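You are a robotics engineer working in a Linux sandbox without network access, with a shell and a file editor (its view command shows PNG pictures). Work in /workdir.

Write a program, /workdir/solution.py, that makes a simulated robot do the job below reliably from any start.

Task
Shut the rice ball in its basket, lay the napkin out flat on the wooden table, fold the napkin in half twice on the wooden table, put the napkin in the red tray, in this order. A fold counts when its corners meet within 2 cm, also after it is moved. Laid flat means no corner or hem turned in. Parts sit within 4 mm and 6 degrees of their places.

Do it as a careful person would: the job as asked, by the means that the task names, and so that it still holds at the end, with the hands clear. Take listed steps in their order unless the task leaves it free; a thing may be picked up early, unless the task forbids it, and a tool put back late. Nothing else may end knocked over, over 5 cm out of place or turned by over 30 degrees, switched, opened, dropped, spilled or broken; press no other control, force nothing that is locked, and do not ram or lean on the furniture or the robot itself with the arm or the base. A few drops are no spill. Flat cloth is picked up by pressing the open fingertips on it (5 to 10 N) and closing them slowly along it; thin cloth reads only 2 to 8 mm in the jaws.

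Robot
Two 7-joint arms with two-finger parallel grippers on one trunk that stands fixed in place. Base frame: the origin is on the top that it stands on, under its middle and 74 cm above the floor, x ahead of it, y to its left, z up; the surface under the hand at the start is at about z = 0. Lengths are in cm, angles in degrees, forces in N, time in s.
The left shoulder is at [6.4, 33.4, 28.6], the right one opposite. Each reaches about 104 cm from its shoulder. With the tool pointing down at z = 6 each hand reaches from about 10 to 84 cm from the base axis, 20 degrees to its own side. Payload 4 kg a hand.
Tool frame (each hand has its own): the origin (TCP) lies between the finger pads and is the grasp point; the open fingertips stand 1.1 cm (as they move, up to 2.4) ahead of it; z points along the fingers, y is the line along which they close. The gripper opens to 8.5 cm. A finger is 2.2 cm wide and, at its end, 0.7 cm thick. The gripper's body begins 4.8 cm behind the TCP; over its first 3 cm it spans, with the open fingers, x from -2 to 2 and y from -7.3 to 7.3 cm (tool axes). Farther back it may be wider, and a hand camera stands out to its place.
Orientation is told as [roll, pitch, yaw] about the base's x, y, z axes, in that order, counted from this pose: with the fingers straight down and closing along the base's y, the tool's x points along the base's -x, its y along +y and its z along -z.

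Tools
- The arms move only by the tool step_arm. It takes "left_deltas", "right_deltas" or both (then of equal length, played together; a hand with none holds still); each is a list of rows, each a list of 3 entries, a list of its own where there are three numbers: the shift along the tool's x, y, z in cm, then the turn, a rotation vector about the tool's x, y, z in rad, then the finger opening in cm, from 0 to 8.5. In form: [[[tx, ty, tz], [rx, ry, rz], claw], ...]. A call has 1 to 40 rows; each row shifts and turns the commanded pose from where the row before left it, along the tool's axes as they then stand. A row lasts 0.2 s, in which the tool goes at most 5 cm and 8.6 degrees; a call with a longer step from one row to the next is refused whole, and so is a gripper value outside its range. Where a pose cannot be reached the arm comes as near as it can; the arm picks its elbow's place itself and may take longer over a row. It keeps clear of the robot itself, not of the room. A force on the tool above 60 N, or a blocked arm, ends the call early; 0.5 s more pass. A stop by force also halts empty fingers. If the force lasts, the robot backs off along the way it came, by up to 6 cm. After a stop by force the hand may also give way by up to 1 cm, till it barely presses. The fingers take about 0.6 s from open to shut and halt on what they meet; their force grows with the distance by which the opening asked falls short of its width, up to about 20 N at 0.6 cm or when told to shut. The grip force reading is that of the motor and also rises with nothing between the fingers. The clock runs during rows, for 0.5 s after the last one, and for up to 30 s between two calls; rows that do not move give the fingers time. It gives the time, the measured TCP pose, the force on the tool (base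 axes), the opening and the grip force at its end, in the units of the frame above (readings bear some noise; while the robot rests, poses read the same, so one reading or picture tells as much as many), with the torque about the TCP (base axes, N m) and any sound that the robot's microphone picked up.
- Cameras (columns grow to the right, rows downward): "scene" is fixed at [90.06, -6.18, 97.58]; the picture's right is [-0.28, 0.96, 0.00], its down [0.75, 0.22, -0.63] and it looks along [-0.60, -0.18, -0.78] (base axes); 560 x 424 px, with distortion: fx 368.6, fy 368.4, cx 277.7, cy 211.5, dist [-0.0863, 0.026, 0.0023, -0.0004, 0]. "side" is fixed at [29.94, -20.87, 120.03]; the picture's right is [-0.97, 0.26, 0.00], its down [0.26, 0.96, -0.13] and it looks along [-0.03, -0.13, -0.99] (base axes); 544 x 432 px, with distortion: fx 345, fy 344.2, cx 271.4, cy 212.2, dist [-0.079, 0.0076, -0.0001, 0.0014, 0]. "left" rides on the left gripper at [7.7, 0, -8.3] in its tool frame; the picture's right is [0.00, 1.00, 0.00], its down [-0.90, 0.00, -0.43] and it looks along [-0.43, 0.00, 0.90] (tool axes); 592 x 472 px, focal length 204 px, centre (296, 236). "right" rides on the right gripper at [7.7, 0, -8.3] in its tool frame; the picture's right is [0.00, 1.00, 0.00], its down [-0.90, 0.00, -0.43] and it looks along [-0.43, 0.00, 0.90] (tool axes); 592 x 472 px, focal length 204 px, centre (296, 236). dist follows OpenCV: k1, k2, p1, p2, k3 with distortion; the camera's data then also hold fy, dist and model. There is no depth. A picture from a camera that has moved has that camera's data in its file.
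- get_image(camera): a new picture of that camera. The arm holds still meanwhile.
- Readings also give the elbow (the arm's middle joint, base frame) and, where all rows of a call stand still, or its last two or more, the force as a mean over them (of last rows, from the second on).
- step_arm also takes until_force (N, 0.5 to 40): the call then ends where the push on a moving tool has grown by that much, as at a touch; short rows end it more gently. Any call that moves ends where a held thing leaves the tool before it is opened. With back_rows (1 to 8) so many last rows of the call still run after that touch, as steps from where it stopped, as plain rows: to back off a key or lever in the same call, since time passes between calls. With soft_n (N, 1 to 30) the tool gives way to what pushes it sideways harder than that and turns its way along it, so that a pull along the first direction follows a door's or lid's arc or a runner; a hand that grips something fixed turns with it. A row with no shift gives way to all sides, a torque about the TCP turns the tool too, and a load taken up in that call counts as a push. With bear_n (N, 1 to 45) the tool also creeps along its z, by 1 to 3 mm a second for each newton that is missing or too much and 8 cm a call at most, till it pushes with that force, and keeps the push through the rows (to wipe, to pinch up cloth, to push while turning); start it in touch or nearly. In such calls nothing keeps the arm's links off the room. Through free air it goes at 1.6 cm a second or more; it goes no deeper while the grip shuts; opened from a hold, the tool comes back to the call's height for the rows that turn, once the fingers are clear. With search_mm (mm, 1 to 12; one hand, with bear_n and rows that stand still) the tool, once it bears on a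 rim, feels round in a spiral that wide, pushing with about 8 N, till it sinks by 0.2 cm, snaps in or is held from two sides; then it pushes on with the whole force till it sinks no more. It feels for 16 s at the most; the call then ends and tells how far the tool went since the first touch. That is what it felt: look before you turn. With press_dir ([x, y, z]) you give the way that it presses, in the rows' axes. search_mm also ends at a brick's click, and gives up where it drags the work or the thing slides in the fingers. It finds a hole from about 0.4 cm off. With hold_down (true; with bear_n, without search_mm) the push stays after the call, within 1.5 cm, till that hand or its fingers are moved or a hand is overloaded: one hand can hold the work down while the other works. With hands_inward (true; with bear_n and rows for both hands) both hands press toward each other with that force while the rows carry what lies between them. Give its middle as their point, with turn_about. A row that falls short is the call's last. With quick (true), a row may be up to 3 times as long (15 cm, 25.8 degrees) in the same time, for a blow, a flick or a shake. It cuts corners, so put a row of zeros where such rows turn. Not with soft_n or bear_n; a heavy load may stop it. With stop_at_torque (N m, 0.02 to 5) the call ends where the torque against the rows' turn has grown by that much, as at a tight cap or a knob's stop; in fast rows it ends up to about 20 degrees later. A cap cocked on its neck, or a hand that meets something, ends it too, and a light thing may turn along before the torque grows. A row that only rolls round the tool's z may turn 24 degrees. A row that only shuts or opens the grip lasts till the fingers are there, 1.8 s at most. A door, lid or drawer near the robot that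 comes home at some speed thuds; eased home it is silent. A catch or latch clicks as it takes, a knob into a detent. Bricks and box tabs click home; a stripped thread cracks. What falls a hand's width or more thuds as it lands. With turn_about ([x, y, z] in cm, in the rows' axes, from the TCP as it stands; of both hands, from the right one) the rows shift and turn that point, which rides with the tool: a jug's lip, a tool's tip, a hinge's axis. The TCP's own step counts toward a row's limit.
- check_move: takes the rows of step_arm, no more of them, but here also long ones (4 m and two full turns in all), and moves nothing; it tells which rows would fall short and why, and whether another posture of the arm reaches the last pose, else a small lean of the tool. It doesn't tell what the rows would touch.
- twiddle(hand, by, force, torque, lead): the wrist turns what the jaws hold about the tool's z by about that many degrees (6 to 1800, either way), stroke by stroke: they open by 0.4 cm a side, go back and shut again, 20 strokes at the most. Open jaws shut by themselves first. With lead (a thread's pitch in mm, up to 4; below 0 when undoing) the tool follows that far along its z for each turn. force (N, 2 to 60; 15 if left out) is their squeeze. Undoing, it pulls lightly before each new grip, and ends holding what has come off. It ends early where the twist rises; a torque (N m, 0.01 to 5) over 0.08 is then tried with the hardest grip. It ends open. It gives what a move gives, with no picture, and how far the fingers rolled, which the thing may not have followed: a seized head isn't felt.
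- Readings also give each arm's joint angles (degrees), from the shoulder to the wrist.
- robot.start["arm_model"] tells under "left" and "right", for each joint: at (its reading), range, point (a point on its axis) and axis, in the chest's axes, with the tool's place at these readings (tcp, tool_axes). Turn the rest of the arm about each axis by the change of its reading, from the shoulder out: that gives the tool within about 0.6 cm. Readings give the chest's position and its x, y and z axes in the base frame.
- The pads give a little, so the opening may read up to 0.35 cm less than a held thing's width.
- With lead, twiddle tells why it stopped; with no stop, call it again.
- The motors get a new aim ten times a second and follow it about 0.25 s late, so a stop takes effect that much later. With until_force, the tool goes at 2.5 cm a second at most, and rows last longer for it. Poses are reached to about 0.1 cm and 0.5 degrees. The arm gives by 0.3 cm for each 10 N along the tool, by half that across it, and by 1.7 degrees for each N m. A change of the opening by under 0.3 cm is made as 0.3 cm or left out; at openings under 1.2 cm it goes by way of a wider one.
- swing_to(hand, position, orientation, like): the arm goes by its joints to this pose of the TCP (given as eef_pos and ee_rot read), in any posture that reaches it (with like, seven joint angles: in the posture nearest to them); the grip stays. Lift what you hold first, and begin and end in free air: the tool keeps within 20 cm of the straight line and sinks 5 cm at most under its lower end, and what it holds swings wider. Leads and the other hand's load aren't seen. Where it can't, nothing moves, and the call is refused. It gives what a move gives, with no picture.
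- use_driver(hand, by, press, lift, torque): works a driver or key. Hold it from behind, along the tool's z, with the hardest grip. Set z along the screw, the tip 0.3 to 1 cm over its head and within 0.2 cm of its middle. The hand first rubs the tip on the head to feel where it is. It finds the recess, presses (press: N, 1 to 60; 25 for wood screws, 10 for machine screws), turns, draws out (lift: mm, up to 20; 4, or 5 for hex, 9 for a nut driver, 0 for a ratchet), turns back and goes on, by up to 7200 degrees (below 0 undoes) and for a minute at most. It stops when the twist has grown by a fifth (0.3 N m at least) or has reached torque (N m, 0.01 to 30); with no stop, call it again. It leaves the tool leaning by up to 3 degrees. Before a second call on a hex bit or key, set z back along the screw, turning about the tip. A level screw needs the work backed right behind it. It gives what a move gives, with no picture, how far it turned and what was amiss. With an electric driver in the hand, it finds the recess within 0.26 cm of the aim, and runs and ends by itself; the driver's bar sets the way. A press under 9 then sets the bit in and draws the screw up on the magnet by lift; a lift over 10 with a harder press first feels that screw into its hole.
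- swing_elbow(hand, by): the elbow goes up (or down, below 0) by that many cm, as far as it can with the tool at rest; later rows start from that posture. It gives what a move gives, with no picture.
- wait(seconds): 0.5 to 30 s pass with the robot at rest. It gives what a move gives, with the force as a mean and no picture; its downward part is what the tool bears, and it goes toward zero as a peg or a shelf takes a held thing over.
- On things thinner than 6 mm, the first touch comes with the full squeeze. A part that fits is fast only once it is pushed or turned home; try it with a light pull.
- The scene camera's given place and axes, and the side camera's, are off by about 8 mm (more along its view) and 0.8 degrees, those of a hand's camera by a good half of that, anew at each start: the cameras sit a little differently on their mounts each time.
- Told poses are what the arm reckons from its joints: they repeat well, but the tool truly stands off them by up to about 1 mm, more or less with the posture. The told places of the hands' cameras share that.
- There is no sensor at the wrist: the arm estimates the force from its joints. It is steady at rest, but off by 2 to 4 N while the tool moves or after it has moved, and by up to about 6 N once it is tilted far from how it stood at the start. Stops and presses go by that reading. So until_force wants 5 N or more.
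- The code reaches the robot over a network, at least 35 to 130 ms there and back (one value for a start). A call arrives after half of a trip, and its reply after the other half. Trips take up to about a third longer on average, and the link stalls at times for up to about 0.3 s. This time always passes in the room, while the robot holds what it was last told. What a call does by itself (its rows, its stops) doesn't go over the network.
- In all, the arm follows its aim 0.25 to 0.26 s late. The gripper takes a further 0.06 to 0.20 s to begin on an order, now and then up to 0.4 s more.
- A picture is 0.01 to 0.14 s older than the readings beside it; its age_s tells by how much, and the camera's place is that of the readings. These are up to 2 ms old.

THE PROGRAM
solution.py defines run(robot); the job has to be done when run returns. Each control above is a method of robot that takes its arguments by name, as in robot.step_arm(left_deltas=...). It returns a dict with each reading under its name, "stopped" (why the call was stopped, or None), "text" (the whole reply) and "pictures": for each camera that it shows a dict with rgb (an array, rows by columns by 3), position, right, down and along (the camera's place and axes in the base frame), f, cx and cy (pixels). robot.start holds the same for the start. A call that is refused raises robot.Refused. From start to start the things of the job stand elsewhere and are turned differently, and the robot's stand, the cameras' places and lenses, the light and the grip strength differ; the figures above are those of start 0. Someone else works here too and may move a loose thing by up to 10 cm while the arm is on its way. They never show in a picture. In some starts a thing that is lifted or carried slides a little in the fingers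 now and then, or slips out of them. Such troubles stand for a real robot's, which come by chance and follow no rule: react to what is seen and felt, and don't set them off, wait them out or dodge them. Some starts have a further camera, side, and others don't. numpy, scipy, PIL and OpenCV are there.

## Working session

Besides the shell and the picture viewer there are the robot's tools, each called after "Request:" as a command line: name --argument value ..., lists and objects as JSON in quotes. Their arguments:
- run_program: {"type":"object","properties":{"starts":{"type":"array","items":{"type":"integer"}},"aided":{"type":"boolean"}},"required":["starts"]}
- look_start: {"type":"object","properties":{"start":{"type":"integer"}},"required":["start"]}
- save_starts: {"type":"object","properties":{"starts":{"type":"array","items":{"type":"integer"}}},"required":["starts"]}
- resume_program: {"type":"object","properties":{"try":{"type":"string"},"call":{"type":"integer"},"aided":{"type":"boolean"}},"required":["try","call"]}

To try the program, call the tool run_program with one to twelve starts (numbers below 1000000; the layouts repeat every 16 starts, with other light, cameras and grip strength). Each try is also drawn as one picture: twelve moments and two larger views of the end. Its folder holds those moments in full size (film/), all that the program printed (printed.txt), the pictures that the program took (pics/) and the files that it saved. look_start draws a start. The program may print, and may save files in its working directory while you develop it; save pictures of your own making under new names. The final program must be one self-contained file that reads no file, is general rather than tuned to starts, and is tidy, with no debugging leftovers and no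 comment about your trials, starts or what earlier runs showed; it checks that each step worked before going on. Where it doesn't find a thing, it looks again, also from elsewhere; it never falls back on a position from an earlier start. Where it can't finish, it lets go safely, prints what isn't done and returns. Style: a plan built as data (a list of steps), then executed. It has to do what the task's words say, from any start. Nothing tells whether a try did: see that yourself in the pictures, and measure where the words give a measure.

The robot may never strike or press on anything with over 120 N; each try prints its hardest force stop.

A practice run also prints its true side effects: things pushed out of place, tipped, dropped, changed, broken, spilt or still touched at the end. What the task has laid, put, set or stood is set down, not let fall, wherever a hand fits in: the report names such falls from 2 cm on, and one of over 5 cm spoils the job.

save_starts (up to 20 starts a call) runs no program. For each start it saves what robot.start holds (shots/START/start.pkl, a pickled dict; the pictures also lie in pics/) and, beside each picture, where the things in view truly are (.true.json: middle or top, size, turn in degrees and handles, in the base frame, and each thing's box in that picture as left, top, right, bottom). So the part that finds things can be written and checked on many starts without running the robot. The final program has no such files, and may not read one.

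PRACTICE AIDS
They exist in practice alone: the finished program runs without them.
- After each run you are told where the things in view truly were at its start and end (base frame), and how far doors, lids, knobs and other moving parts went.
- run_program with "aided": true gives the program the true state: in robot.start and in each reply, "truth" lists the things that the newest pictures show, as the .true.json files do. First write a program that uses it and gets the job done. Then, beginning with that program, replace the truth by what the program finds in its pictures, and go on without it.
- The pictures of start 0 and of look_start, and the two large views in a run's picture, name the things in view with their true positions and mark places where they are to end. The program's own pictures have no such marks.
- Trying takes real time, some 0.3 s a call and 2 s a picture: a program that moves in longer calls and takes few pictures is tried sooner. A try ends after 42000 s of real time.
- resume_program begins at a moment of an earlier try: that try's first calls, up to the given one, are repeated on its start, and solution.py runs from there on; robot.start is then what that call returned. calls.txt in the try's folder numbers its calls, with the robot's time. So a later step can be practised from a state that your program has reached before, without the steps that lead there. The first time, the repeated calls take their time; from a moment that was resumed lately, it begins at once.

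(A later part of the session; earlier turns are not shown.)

```bash
cd /workdir && cat src/60_job.py src/36_weave_view.py
```

```text
# ---------------------------------------------------------------- looking about

class Job:
    """The robot, and what it has found out about the things on the table."""

    def __init__(self, robot):
        self.rig = Rig(robot)
        self.table = self.tray = self.tray_home = self.cloth = self.lengths = self.phase = None
        self.places = {}
        self.layings = 0

    def picture_over(self, hand, xy, height, yaw=None, lean=5.0):
        self.rig.travel(hand, self.rig.look_pose(hand, xy, height, yaw, lean))
        return self.rig.picture(hand)

    def rest_pose(self, hand):
        """A place at the hand's own side, out of the other's way and view."""
        xy = (37.0, 27.0 if hand == "left" else -36.0)
        return pose(xy, 24.0, self.rig.free_yaw(hand, xy))

    def rest(self, hand):
        if dist(self.rig.pose(hand).p, self.rest_pose(hand).p) > 2.0:
            self.rig.travel(hand, self.rest_pose(hand))

    def lookouts(self):
        """Two rounds of spots from above which the right hand's camera sees all of the table; the nearest first."""
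        corner = np.array([self.table.front, self.table.right])
        rounds = (((-13.0, 14.0), (-38.0, 18.0), (-20.0, 48.0), (-20.0, 82.0)),
                  ((-8.0, 30.0), (-25.0, 8.0), (-30.0, 34.0), (-12.0, 64.0)))
        return [spot for spots in rounds for spot in sorted(corner + spots, key=lambda at: dist(at, self.rig.pose("right").p[:2]))]

    def cloth_in(self, picture, centre, half, z=0.1, beside_tray=True, least=60.0):
        view = TopView(picture, centre, half, z)
        allowed = self.table.holds(view.grid, -0.1)
        for arm in self.rig.arms.values():
            allowed &= np.linalg.norm(view.grid - arm.base, axis=-1) > 7.0
        tray = self.tray.covers(view.grid, 0.7)
        cloth = Cloth.find(view, allowed & ~tray if beside_tray else allowed, least, tray)
        show(cloth)  #DEV
        return cloth

    def view_cloth(self, centre, height, half, z=0.1, hand="right", yaw=None, **options):
        """Looks down on the napkin with one hand's camera, the other hand being out of the way."""
        rig = self.rig
        above = rig.look_pose(hand, centre, height, rig.free_yaw(hand, centre, 90) if yaw is None else yaw)
        rig.travel_all({OTHER[hand]: self.rest_pose(OTHER[hand]), hand: above})
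        self.cloth = self.cloth_in(rig.picture(hand), centre, half, z, **options)
        if self.cloth:
            self.places["napkin"] = self.cloth.middle
        return self.cloth

    def cloth_below(self, hand, z=0.1):
        """The part of the napkin around the place that the hand hovers over."""
        return self.cloth_in(self.rig.picture(hand), self.rig.pose(hand).tips, 11.0, z, least=12.0)

    def has_room(self, spot):
        """Whether the open jaws can be pressed on the table there."""
        return bool(self.table.holds(spot, -0.3) and spot[1] > self.table.right + 9.0 and not self.tray.covers(spot, 4.0)
                    and all(dist(spot, arm.base) > 13.0 for arm in self.rig.arms.values())
                    and dist(spot, self.places.get("basket", (np.inf, 0.0))) > 12.0)

    @property
    def tray_place(self):
        """Where the tray stands while the napkin is worked on: in front of the left arm."""
        return np.array([self.table.front - 19.0, min(27.5, self.table.left - TRAY / 2 - 2.0)])

    @property
    def work_place(self):
        """The middle of the clear part of the table, where the napkin is laid out."""
        return np.array([self.table.front - 20.5, self.tray_place[1] - 34.5])


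def calibrate(rig, hand):
    """Finds how the hand's camera sits on its mount, from two pictures that agree."""
    found, spot = [], rig.arms[hand].base + (26.0, -8.0)
    for shift, z in ((0.0, 13.0), (3.0, 15.0), (0.0, 18.0), (6.0, 17.0), (3.0, 22.0)):
        rig.travel(hand, pose(spot + (shift, 0.0), z, 90.0), gap=8.5)
        error = mount_error(rig.picture(hand), rig.pose(hand), rig.gap(hand))
        log('   CAL', hand, None if error is None else np.round(error * 10))  #DEV
        if error is not None:
            agreeing = [e for e in found if dist(e, error) < 0.15]
            if agreeing:
                rig.mounts[hand] += (agreeing[0] + error) / 2
                return
            found.append(error)
    if found:
        rig.mounts[hand] += np.median(found, axis=0)


def look_about(job):
    """Calibrates both hand cameras and finds the table's edges and the tray."""
    for hand in HANDS:
        calibrate(job.rig, hand)
    for spot, height in (((40.0, 18.0), 46.0), ((44.0, 20.0), 38.0), ((40.0, 8.0), 50.0), ((46.0, 14.0), 42.0)):
        picture = job.picture_over("left", spot, height, 180.0)
        job.table = job.table or find_table(picture)
        job.tray = job.table and find_tray(picture, job.table, spot, 40.0)
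        log('   TABLE', job.table and np.array(job.table) - TRUTH.get('wooden table', {}).get('top', [0, 0])[:2] - [39.85, 69.5])  #DEV
        if job.tray:
            return True
    return False


# ---------------------------------------------------------------- the tray

def look_at_tray(job):
    last = job.tray.middle
    for shift, height in (((2.0, -6.0), 38.0), ((4.0, -10.0), 46.0), ((4.0, -20.0), 46.0), ((10.0, -2.0), 46.0)):
        spot = np.maximum(np.minimum(last + shift, (50.0, job.table.left - 20.0)), (36.0, -12.0))
        tray = find_tray(job.picture_over("left", spot, height, 180.0), job.table, last, 32.0)
        log('   TRAY', tray and tray.middle, tray and tray.turn, TRUTH.get('red tray', {}).get('centre'), TRUTH.get('red tray', {}).get('yaw'))  #DEV
        if tray:
            job.tray = tray
            return tray
    raise Failed("the tray is not to be seen")


def slide_tray(job, goal, within):
    """Takes the tray by its rim and slides it along the table, till it is seen to stand at the goal."""
    rig = job.rig
    if rig.pose("right").p[1] > -34.0:
        job.rest("right")
    for attempt in range(5):
        tray = look_at_tray(job)
        turn = wrap(goal.turn - tray.turn, 90.0)
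        if dist(tray.middle, goal.middle) < within and abs(turn) < 4.0:
            return True
        if attempt < 4 and rig.travel("left", tray.rim_pose(6.5), gap=3.2, over=10.0):
            if rig.go("left", tray.rim_pose(3.4), speed=2.5, until_force=12.0):
                rig.fingers(["left"], [0.0, 0.0])
                if rig.gap("left") > 0.15:
                    job.tray_home = job.tray_home or tray
                    halfway = (min(tray.middle[0], goal.middle[0]), (tray.middle[1] + goal.middle[1]) / 2)
                    way = Tray(np.array(halfway), tray.turn + turn / 2), Tray(goal.middle, tray.turn + turn)
                    rig.go("left", *[at.rim_pose(3.4) for at in way], speed=3.0)
                    job.tray = goal
                rig.fingers(["left"], [2.5])
            rig.rise(["left"])
    return False


def make_room(job):
    return slide_tray(job, Tray(job.tray_place, 0.0), 1.5)


def return_tray(job):
    return job.tray_home is None or slide_tray(job, job.tray_home, 1.5)


class Weave:
    """The lattice of blue checks on the napkin's top layer; it maps the table to the cloth and back.

    Cloth coordinates are in cm, the first running roughly along x and the second along y.
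    """

    def __init__(self, cloth):
        self.cloth = cloth
        view = cloth.view
        blue = (view.warmth < np.mean(np.percentile(view.warmth[cloth.mask], [10, 50]))) & cloth.mask
        _, _, stats, middles = cv2.connectedComponentsWithStats(view.morph(blue, cv2.MORPH_OPEN, 0.3).astype(np.uint8))
        size = stats[:, cv2.CC_STAT_AREA] * (view.step / CHECK) ** 2
        self.places, self.marks = self.chain(view.place(middles[(size > 0.4) & (size < 1.5)]))

    @staticmethod
    def chain(spots):
        """Numbers the spots from the middle outward, each by its step from a neighbour."""
        steps = (spots[:, None] - spots[None]).reshape(-1, 2) @ [1.0, 1.0j]
        steps = steps[abs(abs(steps) - 2 * CHECK) < 0.5]
        if len(steps) < 8:
            return np.zeros((0, 2)), np.zeros((0, 2))
        first = toward(np.degrees(np.angle((steps ** 4).sum())) / 4)
        frame = 2 * CHECK * np.array([first, left_of(first)])
        found = {(0, 0): int(np.linalg.norm(spots - spots.mean(0), axis=1).argmin())}
        queue = [(0, 0)]
        for i, k in queue:
            for step in ((1, 0), (0, 1), (-1, 0), (0, -1)):
                cell = (i + step[0], k + step[1])
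                off = np.linalg.norm(spots - spots[found[i, k]] - step @ frame, axis=1)
                if cell not in found and off.min() < 0.9 and off.argmin() not in found.values():
                    found[cell] = int(off.argmin())
                    queue.append(cell)
        return spots[list(found.values())], 2 * CHECK * np.array(list(found), float)

    @staticmethod
    def carry(points, source, target):
        """Maps points by the affine map that fits the pairs nearest to each."""
        offset = source[None] - np.atleast_2d(points)[:, None]
        far = (offset ** 2).sum(-1)
        weight = np.exp((far.min(1, keepdims=True) - far) / 18.0) + 1e-4
        design = np.concatenate([np.ones(far.shape + (1,)), offset], -1)
        weighted = (design * weight[..., None]).transpose(0, 2, 1)
        fit = np.linalg.solve(weighted @ design + 1e-6 * np.eye(3), weighted @ target)
        return fit[:, 0].reshape(np.shape(points))

    def on_table(self, marks):
        return self.carry(marks, self.marks, self.places)

    def on_cloth(self, places):
        return self.carry(places, self.places, self.marks)

    @property
    def whole(self):
        """Whether every row and every column of blue checks shows."""
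        return len(self.marks) >= 85 and np.allclose(np.ptp(self.marks, axis=0), NAPKIN - 2 * CHECK)

    @property
    def middle(self):
        """The napkin's middle in cloth coordinates; it lies half a check off the middle of the blue ones."""
        checks = (self.marks.min(0) + self.marks.max(0)) / 2
        seen = np.percentile(self.on_cloth(self.cloth.outline[::3]), [10, 90], axis=0).mean(0)
        return checks - np.where(checks > seen, 1, -1) * CHECK / 2

    def shortfall(self, place):
        """By how much the outline falls short of the napkin's corner that is nearest to the place."""
        middle = self.middle
        way = unit(np.sign(self.on_cloth(place) - middle))
        return NAPKIN / 2 ** 0.5 - ((self.on_cloth(self.cloth.outline) - middle) @ way).max()

    def spread_out(self, within):
        """Whether all of the napkin shows: the blue checks, and every corner and hem around them."""
        if not self.whole:
            return False
        border = abs(self.on_cloth(self.cloth.outline) - self.middle)
        hems = border[border.min(1) < NAPKIN / 2 - 2.5].max(1)
        log('   SHORT', np.array([self.shortfall(c) for c in self.cloth.quad()]), NAPKIN / 2 - hems.min())  #DEV
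        return max(map(self.shortfall, self.cloth.quad())) < within and hems.min() > NAPKIN / 2 - 0.9

    def misfit(self, corner, signs):
        """How far the layers of the folded napkin lie off the top one, whose open corner points along the signs.

        A lower layer may stand out beyond the hems; if it falls short of them, the top one is too large.
        """
        beyond = (self.on_cloth(self.cloth.outline) - corner) * signs
        sections = [beyond[abs(beyond[:, 1 - k] + 3.0) < 2.0, k] for k in (0, 1)]
        if min(map(len, sections)) < 10:
            return np.inf
        log('   MARK peek/far', *[np.array([np.percentile(s, 90), -np.percentile(s, 25) - NAPKIN / 2]) for s in sections])  #DEV
        return np.hypot(*[max(np.percentile(s, 90), -np.percentile(s, 25) - NAPKIN / 2 - 0.3) for s in sections])

    def corner_whole(self, corner, signs):
        """Whether the check at a corner, which points along the signs, has its own colour and no edge running across it."""
        view, out = self.cloth.view, unit(signs)
        line = corner - np.outer(np.arange(0.85, 1.9, 0.1), out)
        strips = [self.on_table(line + aside * left_of(out)) for aside in np.arange(-0.25, 0.3, 0.1)]
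        shade = np.log(view.at(view.light, strips)).mean(0)
        own, twin = view.at(view.warmth, self.on_table(np.array([line[1], corner - 2.5 * CHECK * np.array(signs)])))
        log('   MARK corner', signs, 'hue %.2f steep %.2f' % (own - twin, abs(shade[3:] - shade[:-3]).max()), corner_truth(self.on_table(corner)))  #DEV
        return abs(own - twin) < 0.3 and abs(shade[3:] - shade[:-3]).max() < 0.13

    def middle_line(self, inset):
        """The rear and the front end of the line between two rows of checks that halves the napkin."""
        outline = self.on_cloth(self.cloth.outline[::3])
        across = (np.round(np.percentile(outline[:, 1], [8, 92]).mean() / CHECK - 0.5) + 0.5) * CHECK
        along = outline[abs(outline[:, 1] - across) < 2.5, 0]
        return self.on_table(np.array([[along.min() + inset, across], [along.max() - inset, across]]))


def crease_offset(picture, at, nearest):
    """The step from the jaws' middle to the border between two rows of checks.

    The checks are read on both sides of the jaws, from nearest outward, so that it
    works over the flat cloth and on a ridge that has been pinched up alike.
    """
    view = TopView(picture, at.tips, 7.0, step=0.05)
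    across = unit(at.axes[:2, 1])
    strip = at.tips[:2] - np.outer(np.arange(0.0, 1.2, 0.1), toward(at.yaw))
    waves = 1.0
    for side in (1, -1):
        steps = side * (nearest + np.arange(0.025, 2 * CHECK, 0.05))
        shade = view.at(view.warmth, strip[:, None] + np.outer(steps, across)).mean(0)
        waves = waves * (shade @ np.exp(1j * np.pi * steps / CHECK))
    return across * np.angle(-waves) * CHECK / (2 * np.pi)


def drift(before, after, place, way):
    """How far the checks around a place have been dragged along way between two pictures, up to a check and a half."""
    along, across = np.arange(-2 * CHECK, 2 * CHECK, CHECK / 6), np.arange(-CHECK, CHECK, CHECK / 6)
    patch = place + along[:, None, None] * way + across[:, None] * left_of(way)
    waves = []
    for picture in (before, after):
        view = TopView(picture, place, 5.0, 0.35)
        shade = view.at(view.warmth, patch).mean(1)
        waves.append((shade - shade.mean()) @ np.exp(1j * np.pi * along / CHECK))
    return 1.0 + wrap(np.angle(waves[1] / waves[0]) * CHECK / np.pi - 1.0, 2 * CHECK)


def highest_edge(pictures, spot, radius, floor):
    """How far above the floor the highest edges around a spot are, from two pictures taken side by side."""
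    way, heights, fits = unit((pictures[1]["position"] - pictures[0]["position"])[:2]), np.arange(-0.3, 3.3, 0.1), []
    for z in heights:
        views = [TopView(picture, spot, radius + 0.5, floor + z, 0.07) for picture in pictures]
        first, second = (np.tensordot(way, np.gradient(np.dstack([np.log(view.light), view.warmth]), view.step, axis=(0, 1)), 1)
                         for view in views)
        shared, total = (cv2.GaussianBlur(power.sum(-1), (0, 0), 2.0) for power in (2 * first * second, first ** 2 + second ** 2))
        fits.append(shared / (total + 0.15))
    clear = (np.max(fits, axis=0) > 0.6) & (np.linalg.norm(views[0].grid - spot, axis=-1) < radius)
    found = np.sort(heights[np.argmax(fits, axis=0)][clear])
    return found[-10] if len(found) > 10 else np.inf
```

```bash
cd /workdir && cat src/50_cloth_hands.py && grep -n "folded\b" src/*.py dev/hooks.py | grep -v '"""' | head; cat dev/ed.py
```

```text
# ---------------------------------------------------------------- handling cloth

EMPTY, CRAMMED = 0.08, 1.6      # the jaws read less with no cloth in them, and more only with something else

# The opening at the start of a pinch, how hard the fingertips bear on the cloth, and the steps in which they close.
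Pinch = namedtuple("Pinch", "opening press step")
DEEP = Pinch(5.0, 9.0, 0.6)
FINE = Pinch(3.2, 13.0, 0.33)
CORNER = Pinch(6.0, 6.0, 0.5)


def holding(rig, hands):
    return all(EMPTY < rig.gap(h) < CRAMMED for h in hands)


def hover(rig, grips, opening, height=2.5):
    return rig.travel_all({h: g.shifted(z=height) for h, g in grips.items()}, gap=opening)


def touch_down(rig, grips, opening):
    """Brings the fingertips just above the cloth; gives what each hand's force reads there."""
    shorter = 1.3 * (opening / 8.5) ** 3
    rig.sweep({h: [g.shifted(z=0.4 - shorter)] for h, g in grips.items()}, 2.5, gap=opening)
    return {h: float(np.clip(rig.force(h)[2], -2.0, 5.0)) for h in grips}


def pinch(rig, grips, kind, drifts=None):
    """From above: presses the open fingertips down and closes them, while each hand moves by its drift.

    The jaws shut fully only when they are off the table, so it ends with a slight lift.
    """
    bias = touch_down(rig, grips, kind.opening)
    force = kind.press + float(np.mean(list(bias.values())))
    gaps = [*np.arange(kind.opening - kind.step, 1.19, -kind.step), 0.0]
    rig.fingers(grips, [kind.opening] * 5, bear_n=force)
    rig.fingers(grips, gaps, drifts, bear_n=force)
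    rig.fingers(grips, [0.0], bear_n=force)
    rig.sweep({h: [rig.pose(h).shifted(z=0.5)] for h in grips}, 0.6)
    log('   PINCH', [rig.gap(h) for h in grips], 'bias', list(bias.values())); nap('pinched')  #DEV
    return holding(rig, grips)


def draw_along(rig, ways, opening):
    """Presses the fingertips lightly on the cloth at the first pose of each way, and draws it through the others."""
    force = 4.0 + float(np.mean(list(touch_down(rig, {h: way[0] for h, way in ways.items()}, opening).values())))
    rig.fingers(ways, [opening] * 6, bear_n=force)
    offsets = {h: rig.pose(h).p - way[0].p for h, way in ways.items()}
    rig.play(rig.rows({h: [at._replace(p=at.p + offsets[h]) for at in way[1:]] for h, way in ways.items()}, 1.0), bear_n=force)
    rig.rise(ways, 6.0)
    nap('stroked')  #DEV


def stroke(rig, spots, shift):
    """Draws the cloth along the table with both hands, which part a little on the way."""
    apart, ways = 0.4 * unit(spots["left"] - spots["right"]), {}
    for hand, spot in spots.items():
        yaw = rig.pick_yaw(hand, spot, 0.0)
        lean = max((rig.reachable(hand, at, 0.0, yaw).lean for at in (spot, spot + shift)), key=np.linalg.norm)
        ways[hand] = [tip_pose(at, 0.0, yaw, lean) for at in (spot, spot + shift + SIDE[hand] * apart)]
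    hover(rig, {h: way[0] for h, way in ways.items()}, 2.0)
    draw_along(rig, ways, 2.0)


def let_go(rig, hands):
    rig.fingers(hands, [2.0, 3.5, 5.0])
    rig.rise(hands)


def drop_cloth(rig):
    """Lowers whatever cloth is in the jaws to the table, lets go of it and leaves both hands in free air."""
    hands = [h for h in HANDS if rig.asked[h] < 1.0]
    high = {h: [rig.reachable(h, rig.pose(h).tips, 1.5, rig.pose(h).yaw, level=False)] for h in hands
            if holding(rig, [h]) and rig.pose(h).tips[2] > 2.5}
    if high:
        rig.sweep(high, 2.5, until_force=8.0)
    if hands:
        let_go(rig, hands)


class Pair:
    """Both hands, with the cloth hanging from the line between them.

    The line's heading runs from the left hand to the right one. A hand keeps its angle
    to that line, unless it is given the angle that it is to take.
    """

    def __init__(self, rig, **angles):
        self.rig = rig
        self.measure()
        self.yaws = {h: rig.pose(h).yaw - self.line for h in HANDS}
        for hand, angle in angles.items():
            self.yaws[hand] += wrap(angle - self.yaws[hand], 180.0)

    def measure(self):
        a, b = (self.rig.pose(h).tips for h in HANDS)
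        self.middle, self.height = (a + b)[:2] / 2, (a + b)[2] / 2
        self.line, self.width = wrap(heading(b - a) + 90.0) - 90.0, dist(a, b)

    def poses(self, middle, height, line=None, width=None):
        line, width = self.line if line is None else line, width or self.width
        return {h: self.rig.reachable(h, middle - side * toward(line) * width / 2, height, line + self.yaws[h], level=False)
                for h, side in zip(HANDS, (1, -1))}

    def sweep(self, stations, speed, **options):
        arrived = self.rig.sweep({h: [poses[h] for poses in stations] for h in HANDS}, speed, **options)
        self.measure()
        return arrived

    def hang(self, middle, height, line, width):
        """Lifts the cloth and carries it to where it is to be laid from."""
        stations = [{h: self.rig.pose(h).shifted(z=0.12 * height) for h in HANDS}]
        for moved, risen, widened in ((0.3, 0.6, 0.5), (0.7, 0.95, 1.0), (1.0, 1.0, 1.0)):
            stations.append(self.poses(self.middle + (middle - self.middle) * moved, height * risen,
                                       self.line + (line - self.line) * moved,
                                       self.width + (width - self.width) * widened))
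        arrived = self.sweep(stations, 3.5)
        for hand in HANDS:
            self.rig.raise_elbow(hand)
        nap('hung')  #DEV
        return arrived

    def tighten(self, most):
        """Draws the hands apart till the cloth is taut between them."""
        self.sweep([self.poses(self.middle, self.height, width=most)], 0.4, until_force=6.0)
        log('   TIGHT to', self.width, 'most', most, str(self.rig.state['stopped'])[:30], [self.rig.gap(h) for h in HANDS])  #DEV
        if self.rig.state["stopped"]:
            self.width -= 1.0

    def follow(self, way, path, speed=3.0):
        """Moves to the line's left (way 1) or right, along a path of distances and heights."""
        ahead = left_of(toward(self.line)) * way
        arrived = self.sweep([self.poses(self.middle + ahead * gone, height) for gone, height in path], speed)
        nap('laid')  #DEV
        return arrived

    def lay(self, way, run, end=0.3, speed=3.0):
        """Brushes the hanging hem over the table and lays the rest down after it."""
        top = self.height
        return self.follow(way, ((5.0, top - 2.8), ((run + 3.5) / 2, (top + end) / 2 - 0.3), (run - 1.5, end + 2.2), (run, end)), speed)
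src/80_folds.py:5:FOLD_LINE = -10.5        # the y at which the folded napkin is to lie
src/80_folds.py:8:HOLD = 2.3               # how far in they reach from the side of the once folded napkin, the strip
src/80_folds.py:9:STACK_HOLD = 3.2         # and from the side of the twice folded napkin
src/80_folds.py:81:    job.folded = True
src/80_folds.py:94:    if not measures(view_folded(job, np.array([hung[0], FOLD_LINE])), (33.5, 36.9), (16.0, 18.6)):
src/80_folds.py:109:    return shows() and bool(view_folded(job, job.cloth.middle))
src/80_folds.py:112:def view_folded(job, centre):
src/80_folds.py:147:        view_folded(job, np.array([job.table.front + OVERHANG - NAPKIN / 2, job.cloth.middle[1]]))
src/80_folds.py:227:        view_folded(job, job.cloth.middle)
src/80_folds.py:304:        if not measures(view_folded(job, job.places["napkin"]), (13.0, 19.0), (15.5, 19.0)):
def sub(path, old, new):
    s=open(path).read(); assert s.count(old)==1,(path,old[:60],s.count(old)); open(path,'w').write(s.replace(old,new))
def between(path, a, b, new):
    s=open(path).read(); i=s.index(a); j=s.index(b,i) if b else len(s); open(path,'w').write(s[:i]+new+s[j:])
```

```bash
cd /workdir && cat dev/hooks.py | head -150; cat dev/t54.py
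```

```text
# ---- dev overlay
import time as _time, json as _json, builtins as _b
_LOG=open('log.txt','a')
def log(*a):
    _LOG.write(' '.join(str(np.round(x,1).tolist()) if isinstance(x,np.ndarray) else ('%.2f'%x if isinstance(x,float) else str(x)) for x in a).replace(', ',',')+'\n'); _LOG.flush()
TRUTH={}
class Spy:
    def __init__(s,r):
        s.r=r; s.Refused=r.Refused; s.start=s.last=r.start; s.n=0; s.t0=_time.time(); s.keep(r.start)
    def keep(s,o):
        for x in o.get('truth') or []: TRUTH[x['name']]=x
    def __getattr__(s,name):
        f=getattr(s.r,name)
        def call(**kw):
            s.n+=1
            try: o=f(**kw)
            except s.Refused as e:
                log('#%d'%s.n,name,'REFUSED',str(e)[:200]); raise
            s.keep(o)
            if name=='get_image':
                p=o['pictures'][kw['camera']]
                cv2.imwrite('p%03d_%s.png'%(s.n,kw['camera']),p['rgb'][...,::-1])
                _json.dump({'cam':{k:(v.tolist() if isinstance(v,np.ndarray) else v) for k,v in p.items() if k!='rgb'},'truth':TRUTH,'state':{k:v for k,v in getattr(s,'last',s.start).items() if k.startswith(('left_','right_'))}},open('p%03d_%s.json'%(s.n,kw['camera']),'w'))
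                log('#%d'%s.n,'pic',kw['camera'])
            elif name!='check_move':
                s.last=o
                hs=[h for h in HANDS if h+'_deltas' in kw or kw.get('hand')==h]
                extra=[l for l in o['text'].split('\n') if not l.startswith(('left_','right_','chest','time_s','left joints','right joints'))]
                log('#%d t=%.1f %s'%(s.n,o['time_s'],name[:5]),*['%s %s %s g%.2f/%.0f F%s el%s j7=%.0f'%(h[0].upper(),np.round(o[h+'_eef_pos'],1).tolist(),np.round(o[h+'_ee_rot']).astype(int).tolist(),o[h+'_finger_gap'],o[h+'_grasp_force'],np.round(o[h+'_force']).astype(int).tolist(),np.round(o[h+'_elbow']).astype(int).tolist(),o[h+'_joint angles'][6]) for h in hs],'!! '+' / '.join(extra)[:260] if extra else '')
            return o
        return call
def nap(tag=''):
    n=TRUTH.get('napkin')
    if n: log('   NAP',tag,n['own_corners'],n['lies_open'],'top',n['top_z'])
def own(): return np.array(TRUTH['napkin']['own_corners'],float) if 'napkin' in TRUTH else np.zeros((4,3))
LAY=[[42.8, -52.2], [45.5, -45.8], [43.6, -55.7], [45.6, -49.8], [45.1, -48.1], [50.1, -52.0], [46.8, -57.5], [46.9, -50.3], [43.1, -49.0], [47.6, -50.3], [46.6, -53.7], [43.1, -51.7], [50.1, -47.3], [44.1, -49.5], [44.6, -47.0], [50.4, -50.7]]
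def layout():
    return int(np.argmin(np.linalg.norm(np.array(LAY)-TRUTH['rice basket']['centre'][:2],axis=1)))
def mismatch(tag):
    if 'napkin' in TRUTH:
        oc=own(); log('   MISS',tag,sorted(round(dist(oc[i],oc[j]),1) for i in range(4) for j in range(i)),'top',TRUTH['napkin']['top_z'],'open',TRUTH['napkin']['lies_open'])
SHOWN=[0]
def show(cl):
    SHOWN[0]+=1; nap('v%02d'%SHOWN[0])
    if cl is not None: cv2.imwrite('v%02d.png'%SHOWN[0],draw(cl,own() if 'napkin' in TRUTH else np.zeros((0,3))))
def resumed(robot):
    robot=Spy(robot); job=Job(robot); T=TRUTH; job.rig.picture('scene'); tb=T['wooden table']['top']
    job.table=Table(tb[0]+39.85,tb[1]+69.5); job.tray=job.tray_home=Tray(np.array(T['red tray']['centre'][:2]),wrap(T['red tray']['yaw'],90))
    job.rig.mounts={h:np.array(m) for h,m in MOUNTS[layout()].items()}; job.places['napkin']=C()
    return job
def stack(tag):
    if 'napkin' not in TRUTH: return
    c=own(); m=np.median(c[:,:2],0)
    log('   ST',tag,'%.1f/%.1f'%(max(dist(a,b) for a in c for b in c),max(dist(a[:2],b[:2]) for a in c for b in c)),' '.join('(%.1f %.1f|%.1f)'%(*(p[:2]-m),p[2]) for p in c),'o%.2f t%.1f'%(TRUTH['napkin']['lies_open'],TRUTH['napkin']['top_z']))
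def truth_of(name): return np.array(TRUTH.get({'rice ball':'sticky rice ball','lid':'woven lid','basket':'rice basket'}[name],{}).get('centre',[0,0])[:2])
def C(): return np.array(TRUTH['napkin']['centre'][:2])
def rel(rig,tag):
    if 'napkin' not in TRUTH: return
    c=own(); out=[]
    for h in HANDS:
        at=rig.pose(h)
        for i in range(4):
            if dist(c[i],at.tips)<7: out.append('%s c%d %s'%(h[0],i,np.round((c[i]-at.tips)@at.axes,1).tolist()))
    log('   MARK rel',tag,*out)
def corner_truth(p):
    c=own(); return np.array([np.r_[x[:2]-p,x[2]] for x in c if dist(x[:2],p)<6])
def flat_note(job,within):
    cloth=job.cloth; log('   FLAT? area %.3f' % (cloth.area / NAPKIN ** 2), 'marks', len(Weave(cloth).marks), 'spread', Weave(cloth).spread_out(within), TRUTH.get('napkin', {}).get('lies_open'), 'off', cloth.middle - job.work_place)
def blind(job):
    c=own(); return max(dist(a,b) for a in c for b in c)<V['blind']
import sys,re,glob
ab=dict(lay_out='L',choose_top_corner='C',choose_lower_half='C',fold_once='F1',slide_to_edge='S',fold_again='F2',check_folds='K',turn_square='T',square_to_edge='E',put_in_tray='P')
for run in sys.argv[1:]:
  for f in sorted(glob.glob('runs/%s*/log.txt'%run)):
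    o=[]
    for l in open(f):
        w=l.split()
        if w[0]=='STEP' and w[1] in ab: o.append(ab[w[1]]+('+' if w[2]=='True' else '-'))
        elif w[0]=='ST' and w[1] in('free','shoved','tray'): o.append(w[1][0]+w[2].split('/')[0])
        elif w[:2]==['MARK','ironed']: o.append('i')
        elif w[:2]==['MARK','brushed']: o.append('b')
        elif w[:3]==['MARK','corner','(1,-1)']: o.append('c')
    print(f[14:17],' '.join(o))
```

```bash
cd /workdir && python3 dev/t65.py 088 2>&1 | tail -30 | cut -c1-150; cat dev/t65.py | head -20
```

```text
0.12/0.21:8.9 0.16/0.16:2.2 0.20/0.20:1.6 0.20/0.20:1.9 0.20/0.20:1.0 0.20/0.23:2.0 0.20/0.24:2.8 0.20/0.28:1.2 0.20/0.32:3.6 0.21/0.21:0.8 0.22/0.29:

0.24/0.41:1.1 0.31/1.08:1.7 0.32/0.36:0.9 0.36/0.47:0.5 0.40/0.40:1.9 0.41/0.41:0.9 0.47/0.44:0.6 0.48/0.84:1.2

import re,glob,sys,numpy as np
S=[];K=[]
for run in sys.argv[1:]:
  for d in sorted(glob.glob('runs/%s_*'%run)):
    L=open(d+'/log.txt').read().split('\n'); stage=None
    for i,l in enumerate(L):
        if l.startswith('STEP slide_to_edge True'): stage=S
        if l.startswith('STEP bring_tray True'): stage=K
        m=re.match(r'   PINCH \[([\d.]+),([\d.]+)\]$',l)
        if m and stage is not None:
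            end=next((x for x in L[i:] if re.match('   ST (free|tray)',x)),'a a 0/0').split()[2]
            stage.append((float(m[1]),float(m[2]),d[6:8]+d[14:17],end.split('/')[0]))
for X in (S,K): print(' '.join('%.2f/%.2f:%s'%(a,b,e) for a,b,n,e in sorted(X))); print()
```

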